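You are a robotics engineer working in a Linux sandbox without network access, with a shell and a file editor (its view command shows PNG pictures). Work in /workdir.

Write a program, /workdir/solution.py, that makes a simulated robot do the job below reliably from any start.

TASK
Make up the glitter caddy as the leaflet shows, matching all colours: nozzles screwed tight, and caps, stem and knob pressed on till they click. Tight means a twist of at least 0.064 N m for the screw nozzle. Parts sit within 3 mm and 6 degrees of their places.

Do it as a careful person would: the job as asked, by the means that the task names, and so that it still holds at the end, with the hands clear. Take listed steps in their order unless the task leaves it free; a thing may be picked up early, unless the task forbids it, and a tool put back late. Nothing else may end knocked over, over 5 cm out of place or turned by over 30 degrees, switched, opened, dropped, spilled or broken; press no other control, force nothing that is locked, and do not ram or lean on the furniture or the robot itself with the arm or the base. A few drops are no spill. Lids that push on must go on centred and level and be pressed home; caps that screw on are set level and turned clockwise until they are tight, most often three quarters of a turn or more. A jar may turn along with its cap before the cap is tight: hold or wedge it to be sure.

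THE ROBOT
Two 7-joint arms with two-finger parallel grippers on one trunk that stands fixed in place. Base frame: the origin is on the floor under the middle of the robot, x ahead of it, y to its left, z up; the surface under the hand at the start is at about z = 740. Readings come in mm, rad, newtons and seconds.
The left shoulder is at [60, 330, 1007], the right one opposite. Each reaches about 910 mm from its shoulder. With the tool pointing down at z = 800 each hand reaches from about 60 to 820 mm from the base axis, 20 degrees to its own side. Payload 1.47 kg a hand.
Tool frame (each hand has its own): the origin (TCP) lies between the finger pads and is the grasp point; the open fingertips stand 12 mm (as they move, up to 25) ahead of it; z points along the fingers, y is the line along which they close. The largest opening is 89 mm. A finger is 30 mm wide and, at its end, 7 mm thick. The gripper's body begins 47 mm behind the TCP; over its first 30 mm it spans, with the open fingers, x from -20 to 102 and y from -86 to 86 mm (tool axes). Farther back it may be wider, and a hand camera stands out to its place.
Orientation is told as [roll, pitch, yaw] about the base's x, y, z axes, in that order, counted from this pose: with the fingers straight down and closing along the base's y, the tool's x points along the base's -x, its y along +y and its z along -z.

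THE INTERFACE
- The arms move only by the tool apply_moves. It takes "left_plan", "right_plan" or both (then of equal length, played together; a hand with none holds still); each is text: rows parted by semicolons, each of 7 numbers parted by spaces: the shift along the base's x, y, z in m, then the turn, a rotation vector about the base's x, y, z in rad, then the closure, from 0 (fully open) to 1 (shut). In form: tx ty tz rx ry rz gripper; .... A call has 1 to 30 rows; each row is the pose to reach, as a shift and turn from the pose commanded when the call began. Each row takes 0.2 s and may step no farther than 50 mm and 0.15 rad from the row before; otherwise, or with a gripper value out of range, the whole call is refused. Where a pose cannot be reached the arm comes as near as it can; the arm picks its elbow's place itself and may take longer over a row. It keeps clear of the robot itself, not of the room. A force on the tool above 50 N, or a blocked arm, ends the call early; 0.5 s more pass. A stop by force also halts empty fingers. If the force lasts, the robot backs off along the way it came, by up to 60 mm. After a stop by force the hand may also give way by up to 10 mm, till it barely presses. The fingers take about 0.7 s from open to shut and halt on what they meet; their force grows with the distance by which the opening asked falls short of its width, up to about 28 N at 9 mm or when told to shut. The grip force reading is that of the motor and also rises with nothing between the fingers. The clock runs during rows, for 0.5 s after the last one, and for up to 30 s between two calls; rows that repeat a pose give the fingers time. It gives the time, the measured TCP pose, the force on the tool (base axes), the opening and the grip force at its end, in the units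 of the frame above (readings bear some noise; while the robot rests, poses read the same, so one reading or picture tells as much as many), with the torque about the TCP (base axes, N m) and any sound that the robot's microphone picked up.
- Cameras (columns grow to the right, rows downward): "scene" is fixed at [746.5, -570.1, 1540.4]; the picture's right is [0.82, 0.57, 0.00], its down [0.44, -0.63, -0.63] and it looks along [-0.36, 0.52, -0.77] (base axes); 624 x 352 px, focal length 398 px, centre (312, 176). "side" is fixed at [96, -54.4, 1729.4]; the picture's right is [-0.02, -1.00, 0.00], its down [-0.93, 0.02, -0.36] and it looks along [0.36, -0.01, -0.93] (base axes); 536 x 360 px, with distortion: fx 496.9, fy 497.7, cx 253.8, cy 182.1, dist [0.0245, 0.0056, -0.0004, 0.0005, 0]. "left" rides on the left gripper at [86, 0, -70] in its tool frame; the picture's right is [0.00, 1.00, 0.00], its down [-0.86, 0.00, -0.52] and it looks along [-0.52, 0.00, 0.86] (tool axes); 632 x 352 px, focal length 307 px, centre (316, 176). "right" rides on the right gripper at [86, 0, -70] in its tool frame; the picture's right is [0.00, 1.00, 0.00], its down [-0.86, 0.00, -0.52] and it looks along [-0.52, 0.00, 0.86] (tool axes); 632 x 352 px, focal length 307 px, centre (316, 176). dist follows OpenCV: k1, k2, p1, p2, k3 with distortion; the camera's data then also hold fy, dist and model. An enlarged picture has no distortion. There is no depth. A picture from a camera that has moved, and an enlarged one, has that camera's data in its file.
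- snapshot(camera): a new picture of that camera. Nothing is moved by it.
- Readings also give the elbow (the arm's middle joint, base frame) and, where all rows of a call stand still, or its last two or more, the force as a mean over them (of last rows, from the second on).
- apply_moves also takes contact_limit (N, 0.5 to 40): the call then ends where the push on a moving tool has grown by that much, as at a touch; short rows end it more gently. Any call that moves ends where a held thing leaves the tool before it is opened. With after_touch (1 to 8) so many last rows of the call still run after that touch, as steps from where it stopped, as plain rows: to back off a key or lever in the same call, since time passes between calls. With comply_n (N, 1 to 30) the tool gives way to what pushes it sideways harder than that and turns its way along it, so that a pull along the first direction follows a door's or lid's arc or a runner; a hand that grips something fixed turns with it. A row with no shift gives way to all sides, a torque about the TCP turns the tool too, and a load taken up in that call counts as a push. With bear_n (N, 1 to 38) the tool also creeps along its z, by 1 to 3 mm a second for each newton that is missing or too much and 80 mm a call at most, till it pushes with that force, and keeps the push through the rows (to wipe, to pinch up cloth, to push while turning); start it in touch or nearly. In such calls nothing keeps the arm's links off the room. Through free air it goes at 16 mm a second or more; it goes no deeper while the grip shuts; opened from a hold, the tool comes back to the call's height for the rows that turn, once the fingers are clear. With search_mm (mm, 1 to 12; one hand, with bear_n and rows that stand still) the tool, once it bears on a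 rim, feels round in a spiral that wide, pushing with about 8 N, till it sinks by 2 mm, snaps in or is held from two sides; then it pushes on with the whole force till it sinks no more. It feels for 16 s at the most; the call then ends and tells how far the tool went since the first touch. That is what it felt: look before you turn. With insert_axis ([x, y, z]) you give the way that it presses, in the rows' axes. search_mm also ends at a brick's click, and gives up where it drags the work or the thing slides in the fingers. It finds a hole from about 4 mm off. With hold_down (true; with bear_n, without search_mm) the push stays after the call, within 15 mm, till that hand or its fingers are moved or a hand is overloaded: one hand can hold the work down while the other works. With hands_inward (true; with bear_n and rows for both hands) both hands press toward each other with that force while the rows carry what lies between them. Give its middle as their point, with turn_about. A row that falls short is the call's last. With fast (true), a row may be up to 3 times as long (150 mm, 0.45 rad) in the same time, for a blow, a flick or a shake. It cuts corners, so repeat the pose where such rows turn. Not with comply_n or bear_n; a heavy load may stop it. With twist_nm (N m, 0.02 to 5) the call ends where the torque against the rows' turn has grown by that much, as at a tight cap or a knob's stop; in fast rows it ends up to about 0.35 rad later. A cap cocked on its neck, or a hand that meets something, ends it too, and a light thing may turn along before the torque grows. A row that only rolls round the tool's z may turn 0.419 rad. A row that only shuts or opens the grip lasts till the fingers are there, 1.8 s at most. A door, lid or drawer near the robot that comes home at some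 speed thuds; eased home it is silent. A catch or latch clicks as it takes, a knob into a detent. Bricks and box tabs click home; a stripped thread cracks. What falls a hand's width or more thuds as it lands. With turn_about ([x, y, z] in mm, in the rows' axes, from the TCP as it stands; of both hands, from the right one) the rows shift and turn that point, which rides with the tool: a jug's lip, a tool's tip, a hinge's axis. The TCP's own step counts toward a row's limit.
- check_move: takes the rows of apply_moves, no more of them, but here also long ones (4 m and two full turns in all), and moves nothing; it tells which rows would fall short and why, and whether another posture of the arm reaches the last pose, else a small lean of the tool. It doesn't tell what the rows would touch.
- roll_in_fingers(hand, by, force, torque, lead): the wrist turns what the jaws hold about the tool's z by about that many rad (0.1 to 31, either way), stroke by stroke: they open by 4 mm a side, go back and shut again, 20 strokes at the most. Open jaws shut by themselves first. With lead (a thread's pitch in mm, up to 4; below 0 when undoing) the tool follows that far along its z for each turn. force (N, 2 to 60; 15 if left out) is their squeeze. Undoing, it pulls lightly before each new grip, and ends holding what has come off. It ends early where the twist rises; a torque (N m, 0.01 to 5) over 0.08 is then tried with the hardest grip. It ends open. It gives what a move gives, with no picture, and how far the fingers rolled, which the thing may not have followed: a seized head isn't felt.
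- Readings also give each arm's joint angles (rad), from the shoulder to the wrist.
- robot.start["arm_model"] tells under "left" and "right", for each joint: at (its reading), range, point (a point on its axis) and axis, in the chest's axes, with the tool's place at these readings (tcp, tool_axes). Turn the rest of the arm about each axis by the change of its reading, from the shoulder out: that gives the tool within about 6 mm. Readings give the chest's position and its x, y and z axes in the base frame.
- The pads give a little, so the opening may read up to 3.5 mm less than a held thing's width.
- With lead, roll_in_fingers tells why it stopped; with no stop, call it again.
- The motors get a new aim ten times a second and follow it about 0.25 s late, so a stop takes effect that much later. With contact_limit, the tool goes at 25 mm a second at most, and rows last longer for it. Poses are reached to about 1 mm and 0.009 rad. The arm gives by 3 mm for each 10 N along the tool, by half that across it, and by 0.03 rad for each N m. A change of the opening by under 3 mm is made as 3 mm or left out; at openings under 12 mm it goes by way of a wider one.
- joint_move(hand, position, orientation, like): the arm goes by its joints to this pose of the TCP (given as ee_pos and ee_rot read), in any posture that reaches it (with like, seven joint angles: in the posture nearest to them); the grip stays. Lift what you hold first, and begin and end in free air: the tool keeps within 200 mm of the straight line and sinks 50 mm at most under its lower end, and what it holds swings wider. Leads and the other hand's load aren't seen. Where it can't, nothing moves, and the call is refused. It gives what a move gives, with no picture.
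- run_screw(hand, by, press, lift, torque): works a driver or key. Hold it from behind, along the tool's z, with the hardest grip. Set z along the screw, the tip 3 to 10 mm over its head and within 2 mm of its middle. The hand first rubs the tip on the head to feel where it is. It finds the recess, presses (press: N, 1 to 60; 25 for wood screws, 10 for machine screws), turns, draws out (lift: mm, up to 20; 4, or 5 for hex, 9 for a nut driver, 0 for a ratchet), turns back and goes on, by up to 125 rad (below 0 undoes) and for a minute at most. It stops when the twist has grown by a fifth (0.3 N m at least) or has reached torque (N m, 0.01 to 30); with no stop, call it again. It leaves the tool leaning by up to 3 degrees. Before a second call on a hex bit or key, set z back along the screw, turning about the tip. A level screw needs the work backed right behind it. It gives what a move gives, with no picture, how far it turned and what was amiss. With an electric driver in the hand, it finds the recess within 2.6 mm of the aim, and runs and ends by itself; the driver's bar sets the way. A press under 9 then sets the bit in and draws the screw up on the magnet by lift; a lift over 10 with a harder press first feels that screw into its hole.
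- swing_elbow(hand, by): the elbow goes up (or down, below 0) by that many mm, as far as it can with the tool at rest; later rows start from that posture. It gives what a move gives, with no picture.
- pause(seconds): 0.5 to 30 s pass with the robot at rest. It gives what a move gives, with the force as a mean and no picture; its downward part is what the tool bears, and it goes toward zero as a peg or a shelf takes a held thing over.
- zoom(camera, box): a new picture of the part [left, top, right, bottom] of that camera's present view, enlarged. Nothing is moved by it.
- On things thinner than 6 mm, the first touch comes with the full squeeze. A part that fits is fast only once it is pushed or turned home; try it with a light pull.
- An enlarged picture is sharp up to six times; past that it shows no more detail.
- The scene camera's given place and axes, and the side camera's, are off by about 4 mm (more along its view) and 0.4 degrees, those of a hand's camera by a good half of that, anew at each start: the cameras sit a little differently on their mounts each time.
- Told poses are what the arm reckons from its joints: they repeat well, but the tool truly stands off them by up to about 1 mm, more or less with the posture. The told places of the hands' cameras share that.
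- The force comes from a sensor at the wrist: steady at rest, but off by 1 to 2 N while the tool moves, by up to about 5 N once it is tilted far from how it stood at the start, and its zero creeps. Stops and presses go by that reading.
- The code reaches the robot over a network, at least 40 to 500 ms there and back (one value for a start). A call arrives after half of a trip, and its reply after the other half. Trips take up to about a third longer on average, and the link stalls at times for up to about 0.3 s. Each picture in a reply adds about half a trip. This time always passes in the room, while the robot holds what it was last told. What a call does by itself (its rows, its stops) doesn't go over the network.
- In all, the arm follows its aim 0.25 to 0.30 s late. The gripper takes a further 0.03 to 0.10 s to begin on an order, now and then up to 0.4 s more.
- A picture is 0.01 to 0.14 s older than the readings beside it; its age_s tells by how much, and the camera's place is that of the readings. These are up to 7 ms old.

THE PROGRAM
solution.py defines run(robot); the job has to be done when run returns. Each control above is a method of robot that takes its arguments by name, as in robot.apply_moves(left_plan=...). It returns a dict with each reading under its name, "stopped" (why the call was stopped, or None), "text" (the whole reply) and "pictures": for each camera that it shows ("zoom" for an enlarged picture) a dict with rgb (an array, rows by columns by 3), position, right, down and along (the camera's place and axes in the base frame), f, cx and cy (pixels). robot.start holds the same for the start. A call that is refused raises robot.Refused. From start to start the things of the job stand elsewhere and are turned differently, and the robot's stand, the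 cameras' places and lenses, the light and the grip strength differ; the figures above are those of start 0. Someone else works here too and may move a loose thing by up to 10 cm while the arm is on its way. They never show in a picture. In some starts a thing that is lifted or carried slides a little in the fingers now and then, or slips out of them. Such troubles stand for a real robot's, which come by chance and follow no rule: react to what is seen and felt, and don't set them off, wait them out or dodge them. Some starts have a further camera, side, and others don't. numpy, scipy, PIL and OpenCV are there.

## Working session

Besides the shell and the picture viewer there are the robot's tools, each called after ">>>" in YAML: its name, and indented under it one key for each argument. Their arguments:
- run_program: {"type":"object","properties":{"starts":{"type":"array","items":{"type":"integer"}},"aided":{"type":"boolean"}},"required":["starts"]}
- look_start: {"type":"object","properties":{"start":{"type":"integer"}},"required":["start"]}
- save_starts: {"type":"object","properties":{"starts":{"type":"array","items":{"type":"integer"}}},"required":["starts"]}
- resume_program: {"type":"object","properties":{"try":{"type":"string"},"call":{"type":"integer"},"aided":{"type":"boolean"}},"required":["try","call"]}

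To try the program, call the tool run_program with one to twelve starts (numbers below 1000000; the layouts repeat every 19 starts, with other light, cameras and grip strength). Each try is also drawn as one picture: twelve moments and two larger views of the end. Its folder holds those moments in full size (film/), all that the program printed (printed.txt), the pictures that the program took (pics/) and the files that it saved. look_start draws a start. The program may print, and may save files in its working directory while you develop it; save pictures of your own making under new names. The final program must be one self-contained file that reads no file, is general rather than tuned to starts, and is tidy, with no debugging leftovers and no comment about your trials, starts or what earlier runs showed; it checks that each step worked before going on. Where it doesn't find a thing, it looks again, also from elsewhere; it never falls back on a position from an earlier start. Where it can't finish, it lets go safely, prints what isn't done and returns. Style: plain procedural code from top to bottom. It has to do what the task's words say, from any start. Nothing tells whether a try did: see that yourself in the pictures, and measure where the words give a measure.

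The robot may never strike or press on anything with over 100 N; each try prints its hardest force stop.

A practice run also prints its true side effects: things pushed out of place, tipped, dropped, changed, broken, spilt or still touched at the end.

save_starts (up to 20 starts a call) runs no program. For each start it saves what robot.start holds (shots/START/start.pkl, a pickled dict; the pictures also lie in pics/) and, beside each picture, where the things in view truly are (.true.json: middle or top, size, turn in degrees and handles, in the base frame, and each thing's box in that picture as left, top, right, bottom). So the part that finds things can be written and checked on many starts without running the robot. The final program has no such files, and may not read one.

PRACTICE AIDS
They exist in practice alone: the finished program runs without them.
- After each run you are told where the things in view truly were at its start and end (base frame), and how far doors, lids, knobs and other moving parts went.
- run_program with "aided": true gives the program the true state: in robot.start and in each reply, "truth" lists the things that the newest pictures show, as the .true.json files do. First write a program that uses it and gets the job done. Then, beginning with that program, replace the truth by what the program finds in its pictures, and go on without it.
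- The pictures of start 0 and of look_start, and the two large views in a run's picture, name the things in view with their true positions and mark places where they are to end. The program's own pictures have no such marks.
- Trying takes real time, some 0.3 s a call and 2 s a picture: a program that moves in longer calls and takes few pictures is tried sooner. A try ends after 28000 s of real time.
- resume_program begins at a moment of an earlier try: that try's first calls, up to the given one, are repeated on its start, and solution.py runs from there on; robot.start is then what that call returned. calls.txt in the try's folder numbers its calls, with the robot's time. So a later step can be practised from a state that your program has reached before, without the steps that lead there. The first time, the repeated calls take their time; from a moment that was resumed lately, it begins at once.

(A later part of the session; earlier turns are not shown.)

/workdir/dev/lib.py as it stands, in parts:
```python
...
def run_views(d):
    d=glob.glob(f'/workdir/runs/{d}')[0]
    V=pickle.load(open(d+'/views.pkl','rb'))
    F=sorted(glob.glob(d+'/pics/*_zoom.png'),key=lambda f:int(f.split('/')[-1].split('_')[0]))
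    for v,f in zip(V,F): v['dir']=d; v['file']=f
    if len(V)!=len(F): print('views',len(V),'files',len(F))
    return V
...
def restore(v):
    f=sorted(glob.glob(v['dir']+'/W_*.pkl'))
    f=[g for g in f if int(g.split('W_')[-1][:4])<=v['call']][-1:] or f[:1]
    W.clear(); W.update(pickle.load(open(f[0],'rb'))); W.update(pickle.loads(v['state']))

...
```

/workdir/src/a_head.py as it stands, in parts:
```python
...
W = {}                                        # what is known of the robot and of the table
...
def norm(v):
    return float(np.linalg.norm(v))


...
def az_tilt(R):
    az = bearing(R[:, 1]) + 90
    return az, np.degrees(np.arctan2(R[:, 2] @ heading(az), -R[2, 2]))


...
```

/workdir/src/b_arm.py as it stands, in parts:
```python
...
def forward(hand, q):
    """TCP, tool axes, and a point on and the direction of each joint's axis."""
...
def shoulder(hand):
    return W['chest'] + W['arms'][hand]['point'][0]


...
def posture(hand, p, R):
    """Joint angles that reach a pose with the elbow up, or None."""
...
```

```bash
cd /workdir; cat dev/t25.py dev/t26.py dev/t27.py; python dev/t26.py 2>&1 | cut -c1-200 | head -70
```

```text
from lib import *
import re
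for d in sorted(glob.glob('/workdir/runs/'+sys.argv[1]+'_start*')):
    V=pickle.load(open(d+'/views.pkl','rb')); tr=open(d+'/trace.txt').read().split('\n')
    out=[]
    for col in COLOURS:
        H=[v for v in V if v['ctx'][-1]=='set_on' and v['held'] and v['held']['kind']=='nozzle' and v['held']['colour']==col]
        if not H: continue
        h=H[-1]; P=h['point']
        def near(v,name,P,d,z): return [t for t in v['truth'] if name in t['name'] and 'cap' not in t['name'].replace('nozzle cap','cap' if name!='nozzle cap' else '') and norm((np.array(t['centre'])-P)[:2])<d and abs(t['centre'][2]-z)<12]
        n0=near(h,'screw nozzle',P,8,P[2]); b0=near(h,'bottle',P,8,790)
        if not n0 or not b0: out.append(col[:2]+' ?'); continue
        r0=n0[0]['yaw']-b0[0]['yaw']; last=None
        for v in V:
            if v['call']>h['call']:
                n=near(v,'screw nozzle',P,14,826); b=near(v,'bottle',P,14,790)
                if n and b: last=n[0]['yaw']-b[0]['yaw']
        i=[k for k,l in enumerate(tr) if l.endswith('fit nozzle '+col)][0]; j=[k for k,l in enumerate(tr) if k>i and ' fit ' in l and '!!' not in l]+[len(tr)]
        tw=[l.split()[4] for l in tr[i:j[0]] if '= tighten' in l]
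        out.append('%s %3.0f %-20s'%(col[:2],(r0-last)%360 if last is not None else -1,','.join(t[1:] for t in tw)))
    print(d[-2:],*out)
import re,sys,glob
for f in sys.argv[1:]:
    L=open(f).read().split('\n'); cur=[]; name=''
    prev=None
    for i,l in enumerate(L):
        if 'screw_tight ' in l and '!!' not in l: name=l.split()[-1]
        if 'bear_' in l:
            m=re.search(r'\[(.*?)\] F \[(.*?)\] Tz(\S+) w (\S+)',l); p=list(map(float,m[1].split())); F=list(map(float,m[2].split()))
            if not cur:
                k=i-2; m0=re.search(r'Tz(\S+)',L[k]); z0=p[2]; idle=m0[1] if m0 else '?'
            cur.append('%d/%.0f'%(round(-100*float(m[3])),(F[0]**2+F[1]**2)**.5)); zl=p[2] if 'bear_=3' not in l else zl; w=m[4] if 'bear_=3' not in l else w
        if '= tighten' in l:
            print(f[-12:-10],name[:2],l.split()[3],l.split()[4],'idle',idle,'dz %.1f'%(zl-z0),w,' '.join(cur)); cur=[]
from lib import *
import re
def info(h,p,R,tag):
    q=posture(h,p,R)
    if q is None: print('    ',tag,'none'); return
    pts=forward(h,q)[2]; print('    ',tag,p.round(),'az %.0f tilt %.0f'%az_tilt(R),'q',q,'reach %.0f'%norm(pts[5]-shoulder(h)),'wrist',pts[5].round(),'strain %.2f'%strain(h,p,R))
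for s in (64,65,69,70,73,74,75):
    V=run_views(f'031_start{s}'); L=open(V[0]['dir']+'/trace.txt').read().split('\n'); seen=0
    for i,l in enumerate(L):
        if '!! set_on' in l and ('fell short' in l or 'refused' in l):
            c=int(L[i-1].split('#')[1].split()[0]); v=[v for v in V if v['call']==c][0]; restore(v); fake_now(v); h=v['hand']; held=v['held']
            base=seat(held['kind'],held['colour'])+PROUD[held['kind']]*UP; plan=cheapest(placings(held,base),[h]); p,R=plan[2:]
            print(s,c,h,name_of(held),l.split('set_on')[1][:25],'cost %.2f'%plan[0],'wall',W['wall'],'board',W['board'][0].round())
            info(h,*v['tool'],'from'); info(h,p,R,'to  '); top=way_up(h,p+UP*(ENTRY[held['kind']]+16),R,TRAVEL_Z+10)[-1]; info(h,*top,'top ')
V=run_views('031_start70'); v=[v for v in V if v['call']<=189][-1]; restore(v); fake_now(v); print(W['chest'],shoulder('left'),W['arms']['left']['range'].T, W['caddy'])
for z in (799,860,900): info('left',np.array([562.7,-175,z]),frame(0),'pick')
```

```bash
cd /workdir; grep -n "fit nozzle yellow" -A95 runs/031_start66/trace.txt | cut -c1-150 | sed -n 8,96p
```

```text
216-  730.9 #435      . r conta=2 [ 473.7 -191.1  772.1] F [0.1 0.  0.6] Tz-0.010 w 19.2 STOP stopped in row 11 (right hand): the force on the tool ch
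217-  731.9 #436      . r  [ 473.7 -191.1  772.1] F [-0.1  0.   0. ] Tz-0.000 w 30.4  
218-  742.5 #445   = inspect <yellow nozzle [ 477.4 -184.2  755.8] az59 el0> [('nozzle', [477.0, -185.0, 756.0], -31.0, 90)]
219-  742.5 #445   check_caddy left
220-  751.9 #450     caddy [442.8  42.7 329.3] [('caddy', [443.0, 43.0, 762.0], -91.0, 0)]
221-  751.9 #450   pick_up left <yellow nozzle [ 477.4 -184.2  755.8] az59 el0> [ 478.9 -181.6  774.8] R(239,52,0)
222-  761.9 #456    = still_there True 
223-  766.6 #459      . l conta=3.00 [ 478.6 -181.3  774.2] F [-0.5  1.  -0.7] Tz-0.004 w 30.0  
224-  768.0 #460      . l  [ 478.6 -181.5  774.6] F [-0.6  1.2 -0.5] Tz0.000 w 19.2  
225-  769.2 #461   set_on left
226-  769.2 #462      held [ 477.2 -183.8  780.8] [('nozzle', [477.0, -184.0, 781.0], -32.0, 90)]
227-  775.8 #466      held [441.7 -12.  853.6] [('nozzle', [441.0, -12.0, 853.0], 10.0, 1)]
228-  780.0 #469      . l conta=3.00 [461.6 -12.6 840.1] F [0.5 1.9 0.6] Tz0.005 w 19.2 STOP stopped in row 7 (left hand): the force on the tool chang
229-  780.9 #470     . l  [461.5 -12.6 840. ] F [0.7 1.9 0.2] Tz0.001 w 30.4  
230-  782.4 #471   screw_tight yellow
231-  782.4 #471    check_caddy left
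232-  787.6 #476      caddy [442.9  42.5 329.3] [('caddy', [443.0, 43.0, 762.0], -91.0, 0)]
233-  795.4 #479      . l conta=3.00 [442.3 -12.4 838.6] F [0.2 0.8 0.7] Tz0.010 w 30.4  
234-  798.4 #482      . l  [442.3 -12.5 838.8] F [0.1 0.8 0.6] Tz0.010 w 19.2  
235-  801.6 #483       . l twist=0.10 [441.8 -13.2 837.2] F [-0.2  0.5  8.6] Tz-0.000 w 19.2  
236-  806.2 #484    = stroke 4.90 
237-  809.4 #485       . l twist=0.10 [442.  -13.2 836.9] F [0.4 1.  9. ] Tz0.000 w 19.2  
238-  814.0 #486    = stroke 4.90 
239-  817.2 #487       . l twist=0.10 [441.9 -13.4 836.6] F [0.3 1.7 8.8] Tz0.009 w 18.8  
240-  821.8 #488    = stroke 4.90 
241-  825.0 #489       . l twist=0.10 [442.1 -12.7 837.4] F [1.1 0.  9.1] Tz-0.000 w 18.8  
242-  829.6 #490    = stroke 4.90 
243-  832.8 #491       . l twist=0.10 [440.7 -12.5 836.2] F [-1.1  0.7  6.9] Tz0.010 w 19.2  
244-  837.4 #492    = stroke 4.90 
245-  840.6 #493       . l twist=0.10 [442.7 -12.  837.8] F [0.9 0.3 8.6] Tz0.010 w 19.2  
246-  845.2 #494    = stroke 4.90 
247-  848.4 #495       . l twist=0.10 [443. -13. 837.] F [0.6 1.2 7.9] Tz0.010 w 19.2  
248-  853.1 #496    = stroke 4.90 
249-  856.7 #497       . l twist=0.10 [442.1 -12.3 837.2] F [0.3 0.6 8.6] Tz-0.020 w 19.2  
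250-  861.5 #498    = stroke 4.90 
251-  866.7 #499       . l twist=0.10 [442.9 -13.3 838.1] F [ 1.1  1.4 10.4] Tz-0.041 w 19.2  
252-  871.3 #500    = stroke 4.90 
253-  872.3 #501      . l  [442.1 -12.8 838.7] F [0.5 0.5 0.5] Tz0.020 w 30.4  
254-  878.8 #504       . l conta=3.00 [442.3 -13.6 866.1] F [0.2 0.7 1.2] Tz0.011 w 0.0 STOP stopped in row 17 (left hand): the force on the tool chan
255-  878.8 #504    = feel_top 0.24 
256-  883.8 #506      . l conta=3.00 [442.2 -11.8 838.5] F [0.4 0.5 0.6] Tz0.020 w 30.0  
257-  886.8 #509       . l  [442.3 -13.1 838.6] F [0.3 0.6 0.6] Tz0.020 w 19.2  
258-  888.1 #510       . l bear_=13.00 [443.4 -13.9 838.6] F [-3.6  4.6 14.2] Tz0.029 w 19.2  
259-  889.3 #511       . l bear_=13.00 [442.6  -5.6 838.8] F [-2.1 -2.  11.4] Tz0.004 w 19.2  
260-  890.5 #512       . l bear_=13.00 [442.4  -5.  838.7] F [-1.2 -3.6 12.3] Tz-0.000 w 19.2  
261-  891.7 #513       . l bear_=13.00 [442.3  -4.  838.6] F [-1.4 -3.8 12.1] Tz-0.014 w 19.2  
262-  892.9 #514       . l bear_=13.00 [441.7  -3.4 838.5] F [-1.3 -3.8 13.7] Tz-0.022 w 19.2  
263-  894.1 #515       . l bear_=13.00 [441.4  -3.  838.4] F [-0.3 -5.4 12. ] Tz-0.018 w 19.2  
264-  895.4 #516       . l bear_=13.00 [441.3  -2.7 838.2] F [-1.4 -6.1 13.7] Tz-0.010 w 19.2  
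265-  896.5 #517       . l bear_=13.00 [441.3  -2.6 838.2] F [-1.3 -6.3 14. ] Tz-0.025 w 19.2  
266-  897.8 #518       . l bear_=13.00 [441.   -2.4 838.1] F [-0.1 -7.2 13.1] Tz-0.024 w 19.2  
267-  899.0 #519       . l bear_=13.00 [440.9  -2.3 837.8] F [-1.5 -5.6 14.4] Tz-0.108 w 19.2  
268-  900.3 #520       . l bear_=13.00 [440.6  -2.  837.5] F [-1.5 -6.  13.9] Tz-0.042 w 19.6  
269-  901.5 #521       . l bear_=13.00 [439.8  -1.6 837.2] F [-2.5 -4.6 15.2] Tz-0.093 w 19.6  
270-  902.7 #522       . l bear_=13.00 [439.4  -1.3 837. ] F [-1.  -6.2 14.5] Tz0.027 w 19.6  
271-  904.0 #523       . l bear_=13.00 [439.1  -0.8 837. ] F [-2.1 -5.1 13.9] Tz-0.056 w 19.6  
272-  905.2 #524       . l bear_=13.00 [439.9   0.2 836.5] F [-0.9 -4.3 13.7] Tz-0.075 w 20.0  
273-  906.4 #525       . l bear_=13.00 [440.3   0.7 836.3] F [-0.2 -3.1 13.6] Tz-0.081 w 20.0  
274-  907.6 #526       . l bear_=13.00 [440.5   1.1 836.2] F [ 0.  -5.  14.6] Tz0.009 w 20.0  
275-  908.9 #527       . l bear_=13.00 [440.9   1.6 836. ] F [ 0.8 -4.7 12.8] Tz-0.069 w 20.0  
276-  910.1 #528       . l bear_=13.00 [441.2   2.  835.6] F [ 1.  -3.4 14.4] Tz-0.069 w 20.0  
277-  911.3 #529       . l bear_=13.00 [441.3   2.4 835.4] F [ 1.9 -5.5 13.7] Tz-0.031 w 20.0  
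278-  912.5 #530       . l bear_=13.00 [441.8   3.  835.2] F [ 2.3 -5.8 13.4] Tz-0.145 w 20.0  
279-  913.7 #531       . l bear_=13.00 [442.1   2.6 835.1] F [ 2.3 -5.  15.1] Tz-0.178 w 20.4  
280-  914.9 #532       . l bear_=3 [444.  -11.7 835.5] F [-0.9  6.2  8.9] Tz0.063 w 19.2  
281-  916.8 #533       . l  [444.  -11.7 835.6] F [0.3 0.6 0.3] Tz0.019 w 30.0  
282-  916.8 #533    = tighten 0.19 
283-  918.0 #534  fit nozzle red
284-  928.5 #543   = inspect <red nozzle [305.3 342.7 755.8] az158 el0> [('nozzle', [305.0, 343.0, 756.0], -112.0, 90)]
285-  928.5 #543   pick_up left <red nozzle [305.3 342.7 755.8] az158 el0> [315.6 338.6 776.5] R(-22,-24,0)
286-  935.4 #547    = still_there True 
287-  940.0 #550      . l conta=3.00 [315.2 338.5 775.5] F [0.6 1.4 0.3] Tz0.007 w 30.0  
288-  940.9 #551      . l  [315.4 338.7 775.6] F [0.6 1.1 0.3] Tz0.011 w 19.2  
289-  942.2 #552   put_down left
290-  954.1 #554      . l conta=2 [501.6 254.3 775.2] F [1.  0.6 1.3] Tz0.013 w 19.2 STOP stopped in row 11 (left hand): the force on the tool changed
291-  955.1 #555      . l  [501.6 254.3 775.2] F [0.8 0.7 1. ] Tz0.018 w 30.4  
292-  967.4 #565   = inspect <red nozzle [501.8 265.1 756.5] az89 el3> [('nozzle', [501.0, 265.0, 756.0], -180.0, 90)]
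293-  967.4 #565   check_caddy left
294-  973.0 #569     caddy [443.1  43.7 329.4] [('caddy', [443.0, 44.0, 762.0], -91.0, 0)]
295-  973.0 #569   pick_up left <red nozzle [501.8 265.1 755.8] az89 el0> [501.9 268.1 774.8] R(269,52,0)
296-  983.0 #575    = still_there True 
297-  987.6 #578      . l conta=3.00 [501.3 268.6 774.6] F [-0.3  0.1 -0.6] Tz0.005 w 30.4  
298-  988.6 #579      . l  [501.3 268.7 774.6] F [-0.3  0.1 -0.3] Tz0.012 w 19.2  
299-  989.8 #580   set_on left
300-  989.8 #581      held [501.5 265.4 782.1] [('nozzle', [501.0, 265.0, 781.0], 179.0, 90)]
301-  997.3 #585      held [490.5  15.3 854.1] [('nozzle', [490.0, 15.0, 854.0], 40.0, 1)]
302- 1001.6 #588      . l conta=3.00 [503.1  30.1 840.1] F [0.2 0.7 0.1] Tz0.017 w 19.2 STOP stopped in row 8 (left hand): the force on the tool chang
303- 1002.6 #589     . l  [503.   30.1 840. ] F [ 0.   0.7 -0.2] Tz0.007 w 30.4  
304- 1004.0 #590   screw_tight red
```

```bash
cd /workdir; python dev/t26.py runs/031_start{64,66,67,70,73,74}/trace.txt | cut -c1-230 | head -75
```

```text
64 gr tighten 0.11 idle -0.010 dz -3.0 19.2 4/5 4/8 12/8 8/7 12/7 10/8 10/8 10/6 6/6 11/6 6/5 7/5 4/5 2/0
64 gr tighten 0.15 idle -0.010 dz -4.1 19.2 1/2 1/6 -2/6 -3/7 -2/10 -1/8 -4/8 10/8 4/7 6/7 16/8 16/8 11/7 12/7 8/6 0/7 5/7 7/5 2/8 10/6 -1/3
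64 ye tighten 0.17 idle -0.000 dz -0.4 19.2 -3/4 -4/6 -1/7 5/6 5/7 14/8 8/8 11/9 6/6 3/6 10/8 7/7 7/8 5/6 -1/1
64 ye tighten 0.20 idle 0.011 dz -0.8 19.2 -3/4 -2/8 -7/7 -6/7 1/9 -3/9 2/7 8/8 8/8 0/8 17/8 -2/2
64 re tighten 0.19 idle 0.010 dz -2.0 20.5 -2/5 0/1 1/1 -1/5 -4/5 -3/7 13/5 12/5 14/3 1/6 15/7 15/5 5/7 14/7 14/6 19/7 -3/3
64 wh tighten 0.19 idle -0.000 dz -2.6 20.0 0/3 -1/2 -2/3 -2/7 8/5 7/5 7/5 4/5 5/5 6/6 9/3 2/7 18/5 0/1
64 pu tighten 0.11 idle -0.010 dz -3.0 19.2 -2/3 1/4 0/4 1/7 2/6 5/6 10/4 8/4 5/7 9/6 7/5 4/6 11/4 6/5 4/5 9/4 5/4 2/7 4/4 1/3
64 pu tighten 0.11 idle -0.010 dz -4.9 19.2 -1/3 2/6 1/6 4/7 5/7 5/6 4/8 8/7 9/6 10/5 1/6 7/5 3/4 -2/5 7/5 0/7 9/6 11/4 3/6 8/6 6/7 6/4 5/6 3/7 -3/5
64 pu tighten 0.18 idle 0.010 dz -4.4 19.7 -1/3 -2/4 2/6 2/8 2/9 6/7 3/5 -4/7 0/6 8/5 -3/8 11/7 11/5 5/7 10/7 5/7 12/6 4/7 17/6 3/8 6/8 6/7 1/5
64 bl tighten 0.15 idle 0.011 dz -1.7 19.2 -2/3 2/5 3/6 4/6 6/8 10/8 10/7 11/9 11/7 9/7 8/6 6/6 12/7 15/7 15/8 13/9 0/2
64 bl tighten 0.18 idle 0.010 dz -2.2 19.2 -1/2 3/6 2/7 9/7 6/6 9/5 1/6 10/6 6/6 4/6 5/8 11/8 17/9 18/9 -1/3
66 gr tighten 0.11 idle 0.000 dz -3.0 18.8 4/6 3/9 5/7 5/8 9/8 8/7 9/6 6/6 2/7 4/7 4/7 10/6 11/8 9/7 8/7 10/8 -1/2
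66 gr tighten 0.12 idle 0.000 dz -4.7 19.2 -3/3 -2/9 8/6 0/7 9/7 2/7 7/5 3/7 8/6 12/7 11/8 12/9 10/9 11/9 7/12 -2/3
66 gr tighten 0.25 idle 0.000 dz -5.7 19.2 -1/3 -2/8 -1/8 5/5 4/8 3/7 0/5 -4/8 9/8 14/8 15/7 15/8 14/8 14/8 14/10 18/10 25/11 -1/3
66 ye tighten 0.19 idle 0.020 dz -3.5 20.4 -3/6 0/3 0/4 1/4 2/4 2/5 1/6 2/6 2/7 11/6 4/6 9/5 -3/6 6/6 8/4 8/3 -1/5 7/5 7/4 3/6 14/6 18/6 -6/6
66 re tighten 0.22 idle 0.000 dz -3.7 20.0 -2/4 -1/2 0/2 -1/6 0/5 -3/7 9/5 10/6 15/4 8/8 14/7 16/7 15/7 14/7 14/8 12/8 21/8 -2/2
66 wh tighten 0.22 idle -0.010 dz -3.8 20.8 2/6 1/2 2/2 1/3 2/3 -5/7 6/4 0/5 13/5 14/5 5/7 16/4 14/4 4/7 13/6 22/7 -1/6
66 pu tighten 0.18 idle 0.001 dz -1.0 19.2 -2/3 3/6 4/5 5/8 4/8 5/8 8/8 8/7 8/7 18/6 -1/1
66 bl tighten 0.06 idle -0.020 dz -6.6 19.2 1/6 -2/6 2/6 0/6 1/7 -1/8 3/8 7/7 3/7 5/7 7/6 6/5 -1/6 -2/7 5/6 5/5 4/4 -1/6 3/6 2/5 -2/6 4/4 1/3
66 bl tighten 0.09 idle -0.010 dz -7.7 19.2 3/6 4/4 2/6 1/6 0/7 -1/8 0/8 -2/9 5/8 3/6 -2/8 -3/7 -5/7 -6/7 1/6 -3/7 5/6 -6/7 6/6 -2/8 4/7 5/6 6/6 10/6 2/6
66 bl tighten 0.10 idle -0.010 dz -7.6 19.2 2/5 4/6 0/5 2/6 0/7 0/8 -1/9 11/8 1/9 8/8 1/6 -7/8 -4/7 -8/8 -6/7 -8/7 -10/8 -1/7 7/7 8/5 8/6 10/5 9/5 -1/5
66 bl tighten 0.12 idle -0.009 dz -7.0 19.2 2/5 2/6 3/5 1/6 0/7 -2/8 -1/9 -2/10 -3/10 12/9 5/8 -4/9 6/8 -4/9 -5/10 -4/8 -5/10 -5/8 -6/7 -2/6 8/6 9/5 9/5 5/5 1/7
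67 gr tighten 0.11 idle -0.000 dz -0.1 19.2 2/5 -3/8 0/7 -1/8 3/7 4/7 9/5 7/6 10/5 6/7 6/7 8/6 5/7 9/6 5/6 -1/1
67 gr tighten 0.15 idle 0.020 dz -1.7 19.2 -1/4 -5/9 -5/8 -5/8 4/7 5/6 2/8 8/7 5/7 7/7 3/5 -5/7 9/7 13/8 7/8 8/7 5/7 0/1
67 ye tighten 0.13 idle -0.010 dz -1.3 19.2 -8/6 -6/10 -1/7 2/10 3/7 2/8 4/8 6/6 6/5 13/5 11/5 9/5 2/7 8/6 11/7 3/6 8/6 10/6 1/1
67 ye tighten 0.13 idle -0.020 dz -2.4 19.2 -3/5 -3/10 -1/7 -1/10 0/8 3/7 1/9 6/8 5/8 4/6 8/6 12/5 3/6 10/7 14/6 8/7 10/8 8/7 8/6 1/9 12/9 12/7 2/1
67 ye tighten 0.16 idle -0.020 dz -3.0 19.2 0/5 4/8 4/8 3/7 7/10 7/10 14/6 4/10 10/7 10/7 10/5 0/7 5/7 6/6 0/8 4/7 14/7 -1/8 13/8 18/8 17/8 1/3
67 re tighten 0.14 idle 0.010 dz -1.8 19.6 -3/4 0/3 0/4 4/5 2/5 -4/5 -1/6 4/6 8/6 9/6 12/6 8/6 8/7 0/6 9/7 10/6 11/7 11/6 9/6 -2/1
67 re tighten 0.20 idle -0.000 dz -2.3 19.2 -5/6 -3/3 -1/3 -4/4 -8/6 -9/6 -9/7 -11/8 0/6 11/6 9/6 8/6 0/7 10/7 0/7 20/7 -1/2
67 wh tighten 0.20 idle 0.010 dz -1.4 19.9 -3/8 2/1 2/2 6/3 5/3 6/6 5/6 13/6 9/7 17/4 -1/4
67 pu tighten 0.17 idle -0.030 dz -2.1 20.6 4/5 1/3 2/3 3/4 1/4 3/5 5/5 5/6 13/5 15/5 15/5 5/8 18/5 18/6 16/5 14/5 14/4 5/6 11/4 17/5 19/5 3/5
67 pu tighten 0.19 idle -0.030 dz -2.5 20.3 2/7 5/2 4/2 5/3 7/5 8/5 8/6 10/6 9/6 8/8 14/6 12/5 12/5 5/6 9/5 5/6 15/6 16/6 16/4 22/5 1/6
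67 bl tighten 0.13 idle 0.020 dz -5.3 19.6 -2/5 0/5 3/5 3/5 4/6 4/7 -3/7 4/7 9/6 10/6 2/5 4/6 6/5 1/5 -1/5 -2/5 6/4 2/6 7/5 0/6 5/5 6/5 -4/5
67 bl tighten 0.19 idle 0.030 dz -1.5 19.9 0/5 -2/2 -6/3 -5/5 -6/7 -1/7 -9/8 14/7 16/6 -3/1
70 gr tighten 0.11 idle -0.000 dz -3.3 19.2 -3/5 -3/5 -6/5 -4/7 -7/5 -4/7 7/8 8/7 10/6 5/6 6/6 5/5 5/6 4/6 4/6 4/6 9/6 1/1
70 gr tighten 0.20 idle -0.000 dz -2.1 19.2 -1/3 0/5 2/8 -1/7 0/8 2/7 5/7 4/8 15/7 13/8 4/7 19/6 -1/3
70 ye tighten 0.10 idle 0.000 dz -1.0 19.2 -3/4 -2/7 -1/7 -3/7 -2/7 -5/7 -6/8 2/9 4/7 7/7 9/7 7/7 8/8 7/8 9/9 8/7 9/8 8/7 -1/1
70 ye tighten 0.28 idle -0.010 dz -2.2 19.2 0/2 1/5 0/5 -3/7 -6/7 -7/9 -8/8 -7/8 -7/8 -10/9 9/9 12/9 29/9 0/2
70 re tighten 0.22 idle 0.000 dz -1.9 20.8 1/6 1/2 -1/3 -2/4 -2/5 0/6 -1/7 0/7 0/6 2/9 7/6 12/7 15/6 13/8 11/8 14/8 22/7 -1/3
70 wh tighten 0.21 idle 0.000 dz -1.8 20.0 -1/2 0/1 0/2 4/4 -4/6 5/4 6/6 12/6 12/6 18/5 22/5 0/1
70 pu tighten 0.12 idle 0.000 dz -4.1 19.2 3/3 4/5 4/5 3/7 4/7 4/7 2/6 5/5 6/4 1/6 7/5 10/6 4/6 13/5 9/5 9/5 5/5 1/5 8/5 8/4 1/2
70 pu tighten 0.14 idle -0.010 dz -5.3 19.2 3/5 5/4 8/6 7/7 8/7 3/8 -1/7 13/6 9/5 5/4 0/5 -1/7 4/5 2/5 -1/5 -1/6 -1/7 11/5 5/7 9/7 5/6 14/6 10/6 5/5 -1/5
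70 pu tighten 0.15 idle 0.000 dz -5.1 18.8 -1/5 4/6 3/6 1/6 1/7 -1/9 -5/7 -7/9 14/7 9/6 8/6 2/6 -1/8 2/7 3/5 -1/7 -1/7 -2/5 -4/8 12/6 6/7 15/7 9/7 6/6 -1/5
70 bl tighten 0.14 idle 0.000 dz -2.5 19.2 1/3 6/6 -1/6 -3/8 7/6 8/5 5/6 7/5 12/8 11/8 14/9 14/10 14/10 12/10 12/11 7/6 11/7 10/7 -1/2
70 bl tighten 0.15 idle -0.001 dz -2.9 19.2 0/2 2/7 14/6 6/4 2/8 7/6 6/4 -1/8 14/8 12/8 10/8 12/7 11/6 11/8 12/8 -1/3
70 bl tighten 0.19 idle 0.000 dz -1.8 19.2 -1/2 1/5 0/7 0/7 1/8 2/7 8/6 -1/9 10/6 7/5 1/8 18/7 19/8 -2/3
73 gr tighten 0.08 idle -0.000 dz -4.5 19.1 -1/5 3/7 2/7 3/7 8/8 5/8 7/7 4/8 2/6 -1/7 2/7 3/7 -1/7 6/6 6/6 7/6 8/6 0/1
73 gr tighten 0.16 idle -0.010 dz -7.8 19.1 -1/4 -4/5 -2/5 -5/7 -6/7 -9/8 3/7 0/7 8/7 8/7 9/7 9/7 6/7 1/6 3/8 7/7 5/5 0/7 7/5 4/8 16/7 -1/3
73 ye tighten 0.12 idle 0.020 dz -4.2 19.1 0/4 -1/8 -4/6 3/7 3/8 3/7 4/5 4/7 8/6 7/7 9/8 6/8 5/7 2/6 4/7 5/8 -1/1
73 ye tighten 0.17 idle 0.020 dz -4.7 18.8 -4/3 -2/7 -1/8 -2/8 0/9 -4/8 1/10 -3/8 -3/11 3/9 8/9 10/8 7/9 9/8 4/8 15/8 13/8 9/7 9/8 4/8 -3/2
73 re tighten 0.23 idle 0.000 dz -4.9 21.1 -3/6 2/2 2/3 0/2 -2/5 -4/6 -3/6 -7/8 6/6 10/4 0/8 13/6 1/9 15/7 16/7 14/8 14/7 24/10 -2/6
73 wh tighten 0.14 idle -0.020 dz -5.5 20.1 4/6 3/4 4/5 8/7 4/7 6/7 4/7 6/7 10/8 13/7 14/7 16/8 11/8 9/7 10/6 10/7 10/5 7/6 10/6 12/5 8/4 3/4
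73 wh tighten 0.17 idle -0.010 dz -7.0 20.1 1/4 -2/2 -1/3 -6/6 -6/7 -5/8 -2/8 18/8 18/8 14/8 5/6 9/6 0/8 11/6 -4/8 7/7 6/6 6/4 -7/8 2/5 -9/7 0/6 6/6
73 pu tighten 0.12 idle 0.010 dz -7.2 19.1 -4/3 -3/6 -4/6 -4/6 8/6 8/5 12/5 6/6 -3/7 12/5 9/5 4/6 4/6 4/5 3/5 5/4 2/6 9/5 5/6 10/5 10/6 1/4
73 pu tighten 0.14 idle 0.001 dz -8.4 19.1 -1/3 -2/5 1/6 -1/8 -3/7 1/6 1/3 -4/6 9/5 -4/6 11/6 2/7 8/6 9/5 5/7 8/4 5/6 9/6 8/7 14/7 13/7 10/6 3/6
73 pu tighten 0.10 idle -0.010 dz -7.5 18.8 0/2 5/4 3/5 6/7 5/6 6/8 7/8 5/9 7/8 5/6 1/8 1/6 -3/8 -2/6 2/7 8/7 7/6 2/7 10/7 8/7 6/7 10/6 4/7 8/6 1/6
73 pu tighten 0.10 idle 0.010 dz -7.4 18.8 -2/3 10/5 5/6 4/7 4/7 6/9 4/9 4/9 4/10 5/11 9/9 8/8 5/7 0/8 4/7 1/8 2/8 8/7 5/7 0/9 8/7 2/9 4/7 2/7 7/7 8/7 4/7
73 bl tighten 0.10 idle 0.030 dz -6.5 19.1 -5/4 -5/3 -1/4 -2/5 -6/4 -6/5 8/6 3/4 -3/4 -3/4 -10/4 -10/5 -6/4 -2/3 -4/4 1/4 6/3 -3/4 7/3 2/5 1/5 6/5 6/4 -2/4
73 bl tighten 0.20 idle 0.020 dz -6.3 18.8 1/4 1/3 -1/4 -1/4 -2/5 -3/5 -4/6 5/5 1/5 0/4 -8/5 -9/5 -1/4 -7/5 -4/5 -5/4 -8/5 -9/5 -12/4 -10/6 -2/4 -5/5 4/5 7/5 8/5 -1/2 3/5 9/3 6/5 8/5 6/6 5/6 5/6 10/5 17/6 20/9 0/2
74 gr tighten 0.16 idle 0.030 dz -2.3 20.3 -2/6 -8/1 -3/2 -5/2 -2/4 -4/4 -2/4 -5/5 -6/6 3/4 3/4 -1/6 10/5 13/5 11/5 13/4 12/4 13/4 10/4 6/3 0/6 12/5 -3/5
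74 gr tighten 0.22 idle 0.022 dz -2.1 19.6 -1/6 -2/1 -2/2 -4/3 -5/3 -3/5 3/5 -2/6 8/5 4/2 5/4 11/4 10/6 13/6 19/7 -2/6
74 ye tighten 0.20 idle 0.009 dz -1.2 20.0 -2/5 1/2 3/2 7/5 7/4 9/6 12/6 14/6 15/5 14/4 15/4 14/4 3/5 19/3 0/4
74 re tighten 0.17 idle -0.010 dz -4.1 19.6 0/4 1/3 -2/4 -4/4 -1/5 -4/6 11/6 12/6 15/5 2/6 14/6 9/6 6/5 12/5 2/5 14/5 18/5 13/4 6/5 8/5 2/2
74 re tighten 0.21 idle -0.020 dz -1.5 20.3 3/6 2/4 2/3 0/5 -1/5 -1/6 0/8 -2/7 -2/8 16/8 22/6 1/1
74 wh tighten 0.06 idle -0.009 dz -1.1 18.7 0/5 0/7 -3/8 -1/6 0/8 2/8 0/8 0/9 1/8 4/9 2/9 4/8 2/7 3/6 -2/8 3/8 5/8 7/7 5/7 5/7 5/6 0/2
74 wh tighten 0.11 idle -0.021 dz -1.6 19.3 1/4 1/7 1/6 2/7 3/8 3/8 2/8 2/9 2/9 3/9 2/8 13/7 9/7 4/6 1/8 9/7 9/7 2/8 6/7 2/7 4/6 2/7 8/7 2/2
74 wh tighten 0.08 idle -0.011 dz -2.1 19.3 1/5 1/7 3/7 4/8 5/8 4/10 6/9 4/10 9/8 8/8 7/7 -1/9 6/8 7/8 5/7 0/8 6/8 7/6 5/8 6/9 8/7 6/9 9/7 2/2
74 wh tighten 0.10 idle -0.020 dz -2.3 19.3 0/5 1/7 3/9 5/9 6/9 8/9 6/10 6/11 6/11 5/12 4/12 9/10 10/9 3/10 8/9 9/9 7/8 3/9 13/7 0/9 4/9 -1/10 2/9 5/8 5/8 6/7 4/4
74 pu tighten 0.13 idle -0.041 dz -0.8 19.3 0/6 -3/10 -5/8 8/6 8/6 13/6 16/9 11/7 8/6 12/7 8/5 7/8 14/9 14/9 12/7 3/0
74 pu tighten 0.12 idle -0.040 dz 0.4 19.3 4/4 -3/8 -2/9 13/7 16/8 13/7 12/7 13/7 15/7 15/9 11/7 10/7 12/7 10/7 3/2
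74 pu tighten 0.14 idle -0.051 dz -1.9 19.6 3/4 0/9 0/9 0/10 7/7 0/9 12/8 18/8 17/8 17/8 16/9 15/8 14/8 13/8 14/7 4/10 13/11 4/2
74 bl tighten 0.15 idle -0.020 dz -0.6 19.3 -2/6 -1/10 8/7 9/8 10/7 10/8 17/8 14/7 8/7 17/6 16/7 13/7 15/8 2/1
74 bl tighten 0.13 idle -0.020 dz -0.2 19.3 -1/5 0/9 14/8 9/8 14/6 10/7 14/7 10/6 9/6 11/6 8/6 15/8 11/6 2/2
74 bl tighten 0.22 idle -0.010 dz -2.7 19.3 0/3 -2/9 -2/7 2/9 0/10 11/6 0/10 8/7 -1/10 12/9 11/6 4/12 15/10 14/9 15/11 24/11 0/4
```

```bash
cd /workdir; cat > dev/t32.py <<'E'
from lib import *
rows=[]
for s in range(64,76):
    V=run_views(f'031_start{s}'); restore(V[-1])
    for v in V:
        p,R=v['tool']; q=posture(v['hand'],p,R)
        if q is None: print('none',s,v['call']); continue
        pts=forward(v['hand'],q)[2]
        rows.append((q[3],norm(pts[5]-shoulder(v['hand'])),norm(p-247*R[:,2]-shoulder(v['hand'])),s,v['call'],v['ctx'][-1],v['hand'],p.round(),np.round(az_tilt(R))))
rows.sort(key=lambda r:r[0])
for r in rows[:14]+rows[14:120:8]: print('%.2f %.0f %.0f'%r[:3],*r[3:])
print(len(rows)); print(W['arms']['left']['range'].T)
E
python dev/t32.py; python dev/t27.py 2>&1 | cut -c1-200 | head -70
```

```text
0.47 648 713 68 1165 survey left [ 573.  -23. 1070.] [225.  31.]
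0.52 648 710 72 530 survey right [ 655. -181. 1072.] [-90.  31.]
0.58 646 714 65 676 pick_up right [366. 213. 802.] [173.  47.]
0.62 645 713 65 682 set_on right [366. 213. 801.] [173.  47.]
0.65 644 716 68 1878 survey right [ 715. -117. 1072.] [90. 31.]
0.67 643 706 71 312 survey left [ 563.  -27. 1070.] [225.  31.]
0.68 643 712 68 1861 survey left [ 715.  424. 1072.] [90. 31.]
0.72 641 710 68 1865 survey left [ 715.  228. 1072.] [-90.  31.]
0.72 640 714 74 1771 set_on right [626.  74. 921.] [-30.   0.]
0.73 640 702 67 1445 set_on left [553.   5. 877.] [ -0. -30.]
0.74 640 708 67 1393 survey left [ 477. -172. 1072.] [225.  31.]
0.77 638 712 70 1056 set_on right [552. 185. 861.] [-50. -32.]
0.77 638 707 67 1010 set_on right [524. 119. 855.] [120. -43.]
0.79 637 705 65 652 survey left [ 474. -169. 1072.] [225.  31.]
0.79 637 706 67 1516 set_on right [581.  42. 877.] [-30. -30.]
0.85 632 699 68 1592 set_on left [651. 476. 799.] [269.  60.]
0.88 630 702 74 1482 pick_up left [ 579. -176.  798.] [241.  54.]
0.93 627 702 74 240 inspect left [754. 380. 854.] [90.  0.]
0.95 624 690 65 1280 set_on right [567.   2. 857.] [-30. -38.]
1.01 619 677 75 135 set_on right [508. -36. 849.] [ 20. -35.]
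1.03 617 691 68 5 find_caddy right [ 582.  156. 1072.] [90. 31.]
1.08 612 686 68 12 calibrate right [ 555.  187. 1054.] [-1. 31.]
1.11 609 679 74 523 set_on left [ 550. -179.  800.] [241.  52.]
1.15 604 680 74 1135 inspect right [ 731. -272.  851.] [-30.  -0.]
1.19 599 666 65 304 set_on left [556.  17. 850.] [ 30. -35.]
1.20 598 667 74 1707 check_caddy left [643. 108. 914.] [240.  31.]
1.22 595 665 65 192 survey left [ 653.   82. 1072.] [-90.  31.]
1.23 594 653 73 429 survey left [ 609.  425. 1072.] [-90.  31.]
2616
[[-3.05 -2.02 -3.05 -0.05 -3.05 -1.66 -3.05]
 [ 3.05  2.06  3.05  3.16  3.05  3.11  3.05]]
64 1439 right blue cap  joint_move was refused:  cost 0.29 wall -543.0 board [604. 146. 742.]
     from [312. -33. 797.] az 149 tilt 60 q [ 0.39  0.5   0.04  2.11  0.8   1.37 -2.7 ] reach 426 wrist [ 448. -154.  980.] strain 0.72
     to   [400. 147. 846.] az -80 tilt -30 q [0.78 0.38 0.1  2.03 0.78 0.52 1.61] reach 447 wrist [ 347.    9. 1058.] strain 0.14
     top  [400. 147. 934.] az -80 tilt -30 q [0.82 0.23 0.03 1.98 0.65 0.7  1.79] reach 458 wrist [ 351.   -2. 1139.] strain 0.00
64 1470 right blue cap  joint_move was refused:  cost 0.36 wall -543.0 board [604. 146. 742.]
     from [505.   4. 798.] az 121 tilt 60 q [ 0.22  0.76  0.1   1.69  1.    1.28 -2.42] reach 520 wrist [ 557. -181.  971.] strain 0.21
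     to   [400. 146. 845.] az -80 tilt -30 q [0.78 0.38 0.1  2.03 0.78 0.52 1.61] reach 447 wrist [ 347.    9. 1057.] strain 0.13
     top  [400. 146. 934.] az -80 tilt -30 q [0.82 0.23 0.03 1.98 0.64 0.7  1.79] reach 458 wrist [ 351.   -2. 1139.] strain 0.00
64 1500 right blue cap  joint_move was refused:  cost 0.34 wall -543.0 board [604. 146. 742.]
     from [503.   5. 798.] az 119 tilt 60 q [ 0.22  0.74  0.1   1.73  1.03  1.25 -2.42] reach 512 wrist [ 549. -181.  971.] strain 0.22
     to   [400. 146. 846.] az -80 tilt -30 q [0.78 0.38 0.1  2.03 0.77 0.52 1.62] reach 447 wrist [ 347.    9. 1059.] strain 0.13
     top  [400. 146. 934.] az -80 tilt -30 q [0.82 0.23 0.03 1.98 0.64 0.7  1.79] reach 458 wrist [ 351.   -2. 1140.] strain 0.00
65 1056 right purple nozzle  the arm fell short cost 0.11 wall -631.0 board [666.  42. 742.]
     from [ 632. -259.  793.] az 80 tilt 52 q [-0.24  0.67  0.1   1.81  1.07  1.02 -2.32] reach 496 wrist [ 549. -410.  986.] strain 0.10
     to   [526. -24. 839.] az 10 tilt -38 q [0.48 1.12 0.02 0.7  0.19 1.95 0.33] reach 642 wrist [ 624.  -32. 1078.] strain 0.03
     top  [509. -35. 933.] az 10 tilt -38 q [0.47 0.95 0.02 0.74 0.2  2.08 0.36] reach 639 wrist [ 608.  -44. 1172.] strain 0.02
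69 1007 right purple nozzle  the arm fell short cost 0.22 wall -691.0 board [616. -62. 742.]
     from [ 496. -233.  801.] az -67 tilt 47 q [ 0.59  0.35 -0.04  2.23 -1.    1.01  2.48] reach 397 wrist [ 398. -123. 1013.] strain 0.29
     to   [419.  46. 838.] az 180 tilt -43 q [ 0.98  0.24 -0.03  2.28 -1.38  0.6  -1.  ] reach 384 wrist [ 281.  -18. 1046.] strain 0.09
     top  [419.  46. 943.] az 180 tilt -43 q [ 0.96  0.    0.01  2.28 -1.07  0.7  -1.36] reach 385 wrist [ 263.  -29. 1135.] strain 0.00
69 1347 right yellow cap  joint_move was refused:  cost 0.02 wall -691.0 board [616. -62. 742.]
     from [316. -72. 799.] az 110 tilt 54 q [ 0.33  0.15  0.01  2.61  1.3   1.   -2.69] reach 295 wrist [ 338. -233.  999.] strain 0.76
     to   [427. -52. 842.] az 130 tilt -36 q [ 0.92  0.26 -0.02  2.16 -0.74  1.01 -0.87] reach 414 wrist [ 315.   -9. 1071.] strain 0.00
     top  [427. -52. 934.] az 130 tilt -36 q [ 0.92  0.1   0.    2.09 -0.66  1.2  -1.02] reach 432 wrist [ 305.   -8. 1157.] strain 0.00
69 1526 left white cap  the arm fell short cost 0.11 wall -691.0 board [616. -62. 742.]
     from [500. 273. 799.] az -90 tilt 54 q [-0.3   0.43  0.05  2.18  1.02  1.14 -2.57] reach 410 wrist [457. 435. 996.] strain 0.45
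     to   [508.   8. 843.] az -20 tilt -36 q [0.56 1.05 0.01 0.81 0.12 1.9  0.22] reach 635 wrist [ 594.   -5. 1086.] strain 0.03
     top  [492.  20. 934.] az -20 tilt -36 q [0.55 0.88 0.01 0.84 0.13 2.03 0.23] reach 633 wrist [ 578.    7. 1177.] strain 0.00
70 890 right purple nozzle  joint_move was refused:  cost 0.96 wall -541.0 board [712. 144. 742.]
     from [501.  -7. 800.] az 166 tilt 52 q [ 0.37  1.13  0.06  0.9   0.47  1.85 -2.53] reach 629 wrist [ 641.  -88. 1001.] strain 0.38
     to   [554. 183. 839.] az -50 tilt -38 q [0.56 1.14 0.1  0.76 0.59 1.35 1.32] reach 639 wrist [ 586.   30. 1044.] strain 0.17
     top  [526. 154. 933.] az -50 tilt -38 q [0.55 0.81 0.07 1.07 0.62 1.38 1.31] reach 613 wrist [ 558.    2. 1139.] strain 0.01
70 919 right purple nozzle  joint_move was refused:  cost 0.87 wall -541.0 board [712. 144. 742.]
     from [577. -10. 800.] az 120 tilt 52 q [ 0.2   0.88  0.1   1.4   0.83  1.29 -2.25] reach 570 wrist [ 610. -183.  990.] strain 0.04
     to   [554. 183. 840.] az -50 tilt -38 q [0.57 1.14 0.1  0.76 0.58 1.35 1.32] reach 639 wrist [ 585.   31. 1046.] strain 0.17
     top  [526. 155. 933.] az -50 tilt -38 q [0.55 0.81 0.07 1.07 0.62 1.38 1.32] reach 613 wrist [ 557.    3. 1140.] strain 0.01
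70 945 right purple nozzle  joint_move was refused:  cost 1.05 wall -541.0 board [712. 144. 742.]
     from [602. -10. 800.] az 120 tilt 52 q [ 0.18  0.97  0.11  1.25  0.8   1.34 -2.2 ] reach 592 wrist [ 633. -185.  988.] strain 0.02
     to   [554. 183. 839.] az -50 tilt -38 q [0.56 1.14 0.1  0.76 0.58 1.35 1.32] reach 638 wrist [ 585.   31. 1045.] strain 0.17
     top  [526. 154. 933.] az -50 tilt -38 q [0.55 0.81 0.07 1.07 0.62 1.38 1.31] reach 613 wrist [ 558.    2. 1140.] strain 0.01
70 974 right purple nozzle  joint_move was refused:  cost 0.86 wall -541.0 board [712. 144. 742.]
     from [577. -11. 800.] az 116 tilt 52 q [ 0.19  0.84  0.1   1.48  0.88  1.22 -2.25] reach 557 wrist [ 597. -185.  990.] strain 0.05
     to   [554. 183. 840.] az -50 tilt -38 q [0.56 1.14 0.1  0.76 0.58 1.35 1.32] reach 639 wrist [ 586.   31. 1046.] strain 0.17
     top  [526. 154. 933.] az -50 tilt -38 q [0.55 0.81 0.07 1.07 0.62 1.38 1.31] reach 613 wrist [ 558.    2. 1140.] strain 0.01
70 998 right purple nozzle  joint_move was refused:  cost 1.01 wall -541.0 board [712. 144. 742.]
     from [577.  15. 800.] az 123 tilt 52 q [ 0.23  0.93  0.11  1.32  0.81  1.31 -2.23] reach 582 wrist [ 616. -157.  989.] strain 0.03
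     to   [554. 183. 839.] az -50 tilt -38 q [0.56 1.14 0.1  0.76 0.59 1.35 1.32] reach 638 wrist [ 586.   30. 1045.] strain 0.17
     top  [526. 154. 933.] az -50 tilt -38 q [0.55 0.81 0.07 1.07 0.62 1.38 1.31] reach 613 wrist [ 558.    2. 1140.] strain 0.01
70 1023 right purple nozzle  joint_move was refused:  cost 0.94 wall -541.0 board [712. 144. 742.]
     from [603.  14. 800.] az 121 tilt 52 q [ 0.22  1.    0.11  1.2   0.81  1.33 -2.17] reach 598 wrist [ 634. -163.  986.] strain 0.01
     to   [554. 183. 839.] az -50 tilt -38 q [0.56 1.14 0.1  0.76 0.58 1.35 1.32] reach 638 wrist [ 585.   31. 1046.] strain 0.17
     top  [526. 154. 933.] az -50 tilt -38 q [0.55 0.81 0.07 1.07 0.62 1.38 1.31] reach 613 wrist [ 557.    2. 1140.] strain 0.01
73 1137 right blue nozzle  joint_move was refused:  cost 0.55 wall -603.0 board [612.  54. 742.]
     from [ 504. -151.  800.] az 88 tilt 52 q [ 0.01  0.38  0.05  2.24  1.26  0.95 -2.5 ] reach 394 wrist [ 454. -307.  999.] strain 0.34
     to   [402.  85. 839.] az -80 tilt -38 q [0.7  0.28 0.05 2.19 1.15 0.58 1.18] reach 407 wrist [ 355.  -54. 1052.] strain 0.04
     top  [402.  85. 933.] az -80 tilt -38 q [0.72 0.09 0.   2.18 0.92 0.72 1.46] reach 412 wrist [ 353.  -70. 1134.] strain 0.00
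74 170 right white bottle  the arm fell short cost 0.51 wall -593.0 board [752.  72. 742.]
     from [ 582. -259.  818.] az -60 tilt 0 q [ 0.14  0.38 -0.    2.   -0.    0.75  1.18] reach 453 wrist [ 505. -269. 1065.] strain 0.00
     to   [603. 131. 812.] az -60 tilt 0 q [ 0.7   1.12 -0.    0.76 -0.    1.27  1.75] reach 638 wrist [ 545.   82. 1059.] strain 0.42
     top  [550.  85. 966.] az -60 tilt 0 q [ 0.7   0.63 -0.    1.16 -0.    1.35  1.75] reach 603 wrist [ 491.   37. 1213.] strain 0.18
74 199 right white bottle  the arm fell short cost 0.57 wall -593.0 board [752.  72. 742.]
     from [474.  42. 824.] az 60 tilt -0 q [ 0.73  0.46  0.    1.86  0.01  0.83 -0.32] reach 486 wrist [ 419.   -9. 1071.] strain 0.00
     to   [604. 131. 811.] az 30 tilt -0 q [ 0.7   1.12 -0.    0.75 -0.    1.27  0.18] reach 639 wrist [ 546.   82. 1058.] strain 0.42
     top  [550.  86. 966.] az 30 tilt -0 q [ 0.7   0.63 -0.    1.16 -0.    1.35  0.18] reach 603 wrist [ 492.   36. 1212.] strain 0.18
74 1385 left yellow cap  joint_move was refused:  cost 0.15 wall -593.0 board [752.  72. 742.]
     from [517. 355. 800.] az -39 tilt 54 q [-0.31  0.22  0.01  2.51  1.83  0.77 -2.64] reach 324 wrist [369. 427. 999.] strain 1.39
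     to   [675.  82. 843.] az 100 tilt -36 q [0.15 0.65 0.12 1.62 0.77 0.76 1.44] reach 533 wrist [ 577.  204. 1048.] strain 0.00
     top  [675.  82. 934.] az 100 tilt -36 q [0.18 0.52 0.06 1.56 0.71 0.91 1.57] reach 543 wrist [ 575.  212. 1133.] strain 0.00
75 1240 right purple nozzle  joint_move was refused:  cost 0.17 wall -681.0 board [708. -16. 742.]
     from [ 338. -172.  801.] az 147 tilt 47 q [ 0.16  0.29  0.01  2.3   0.54  1.27 -2.76] reach 380 wrist [ 434. -267. 1021.] strain 0.90
```

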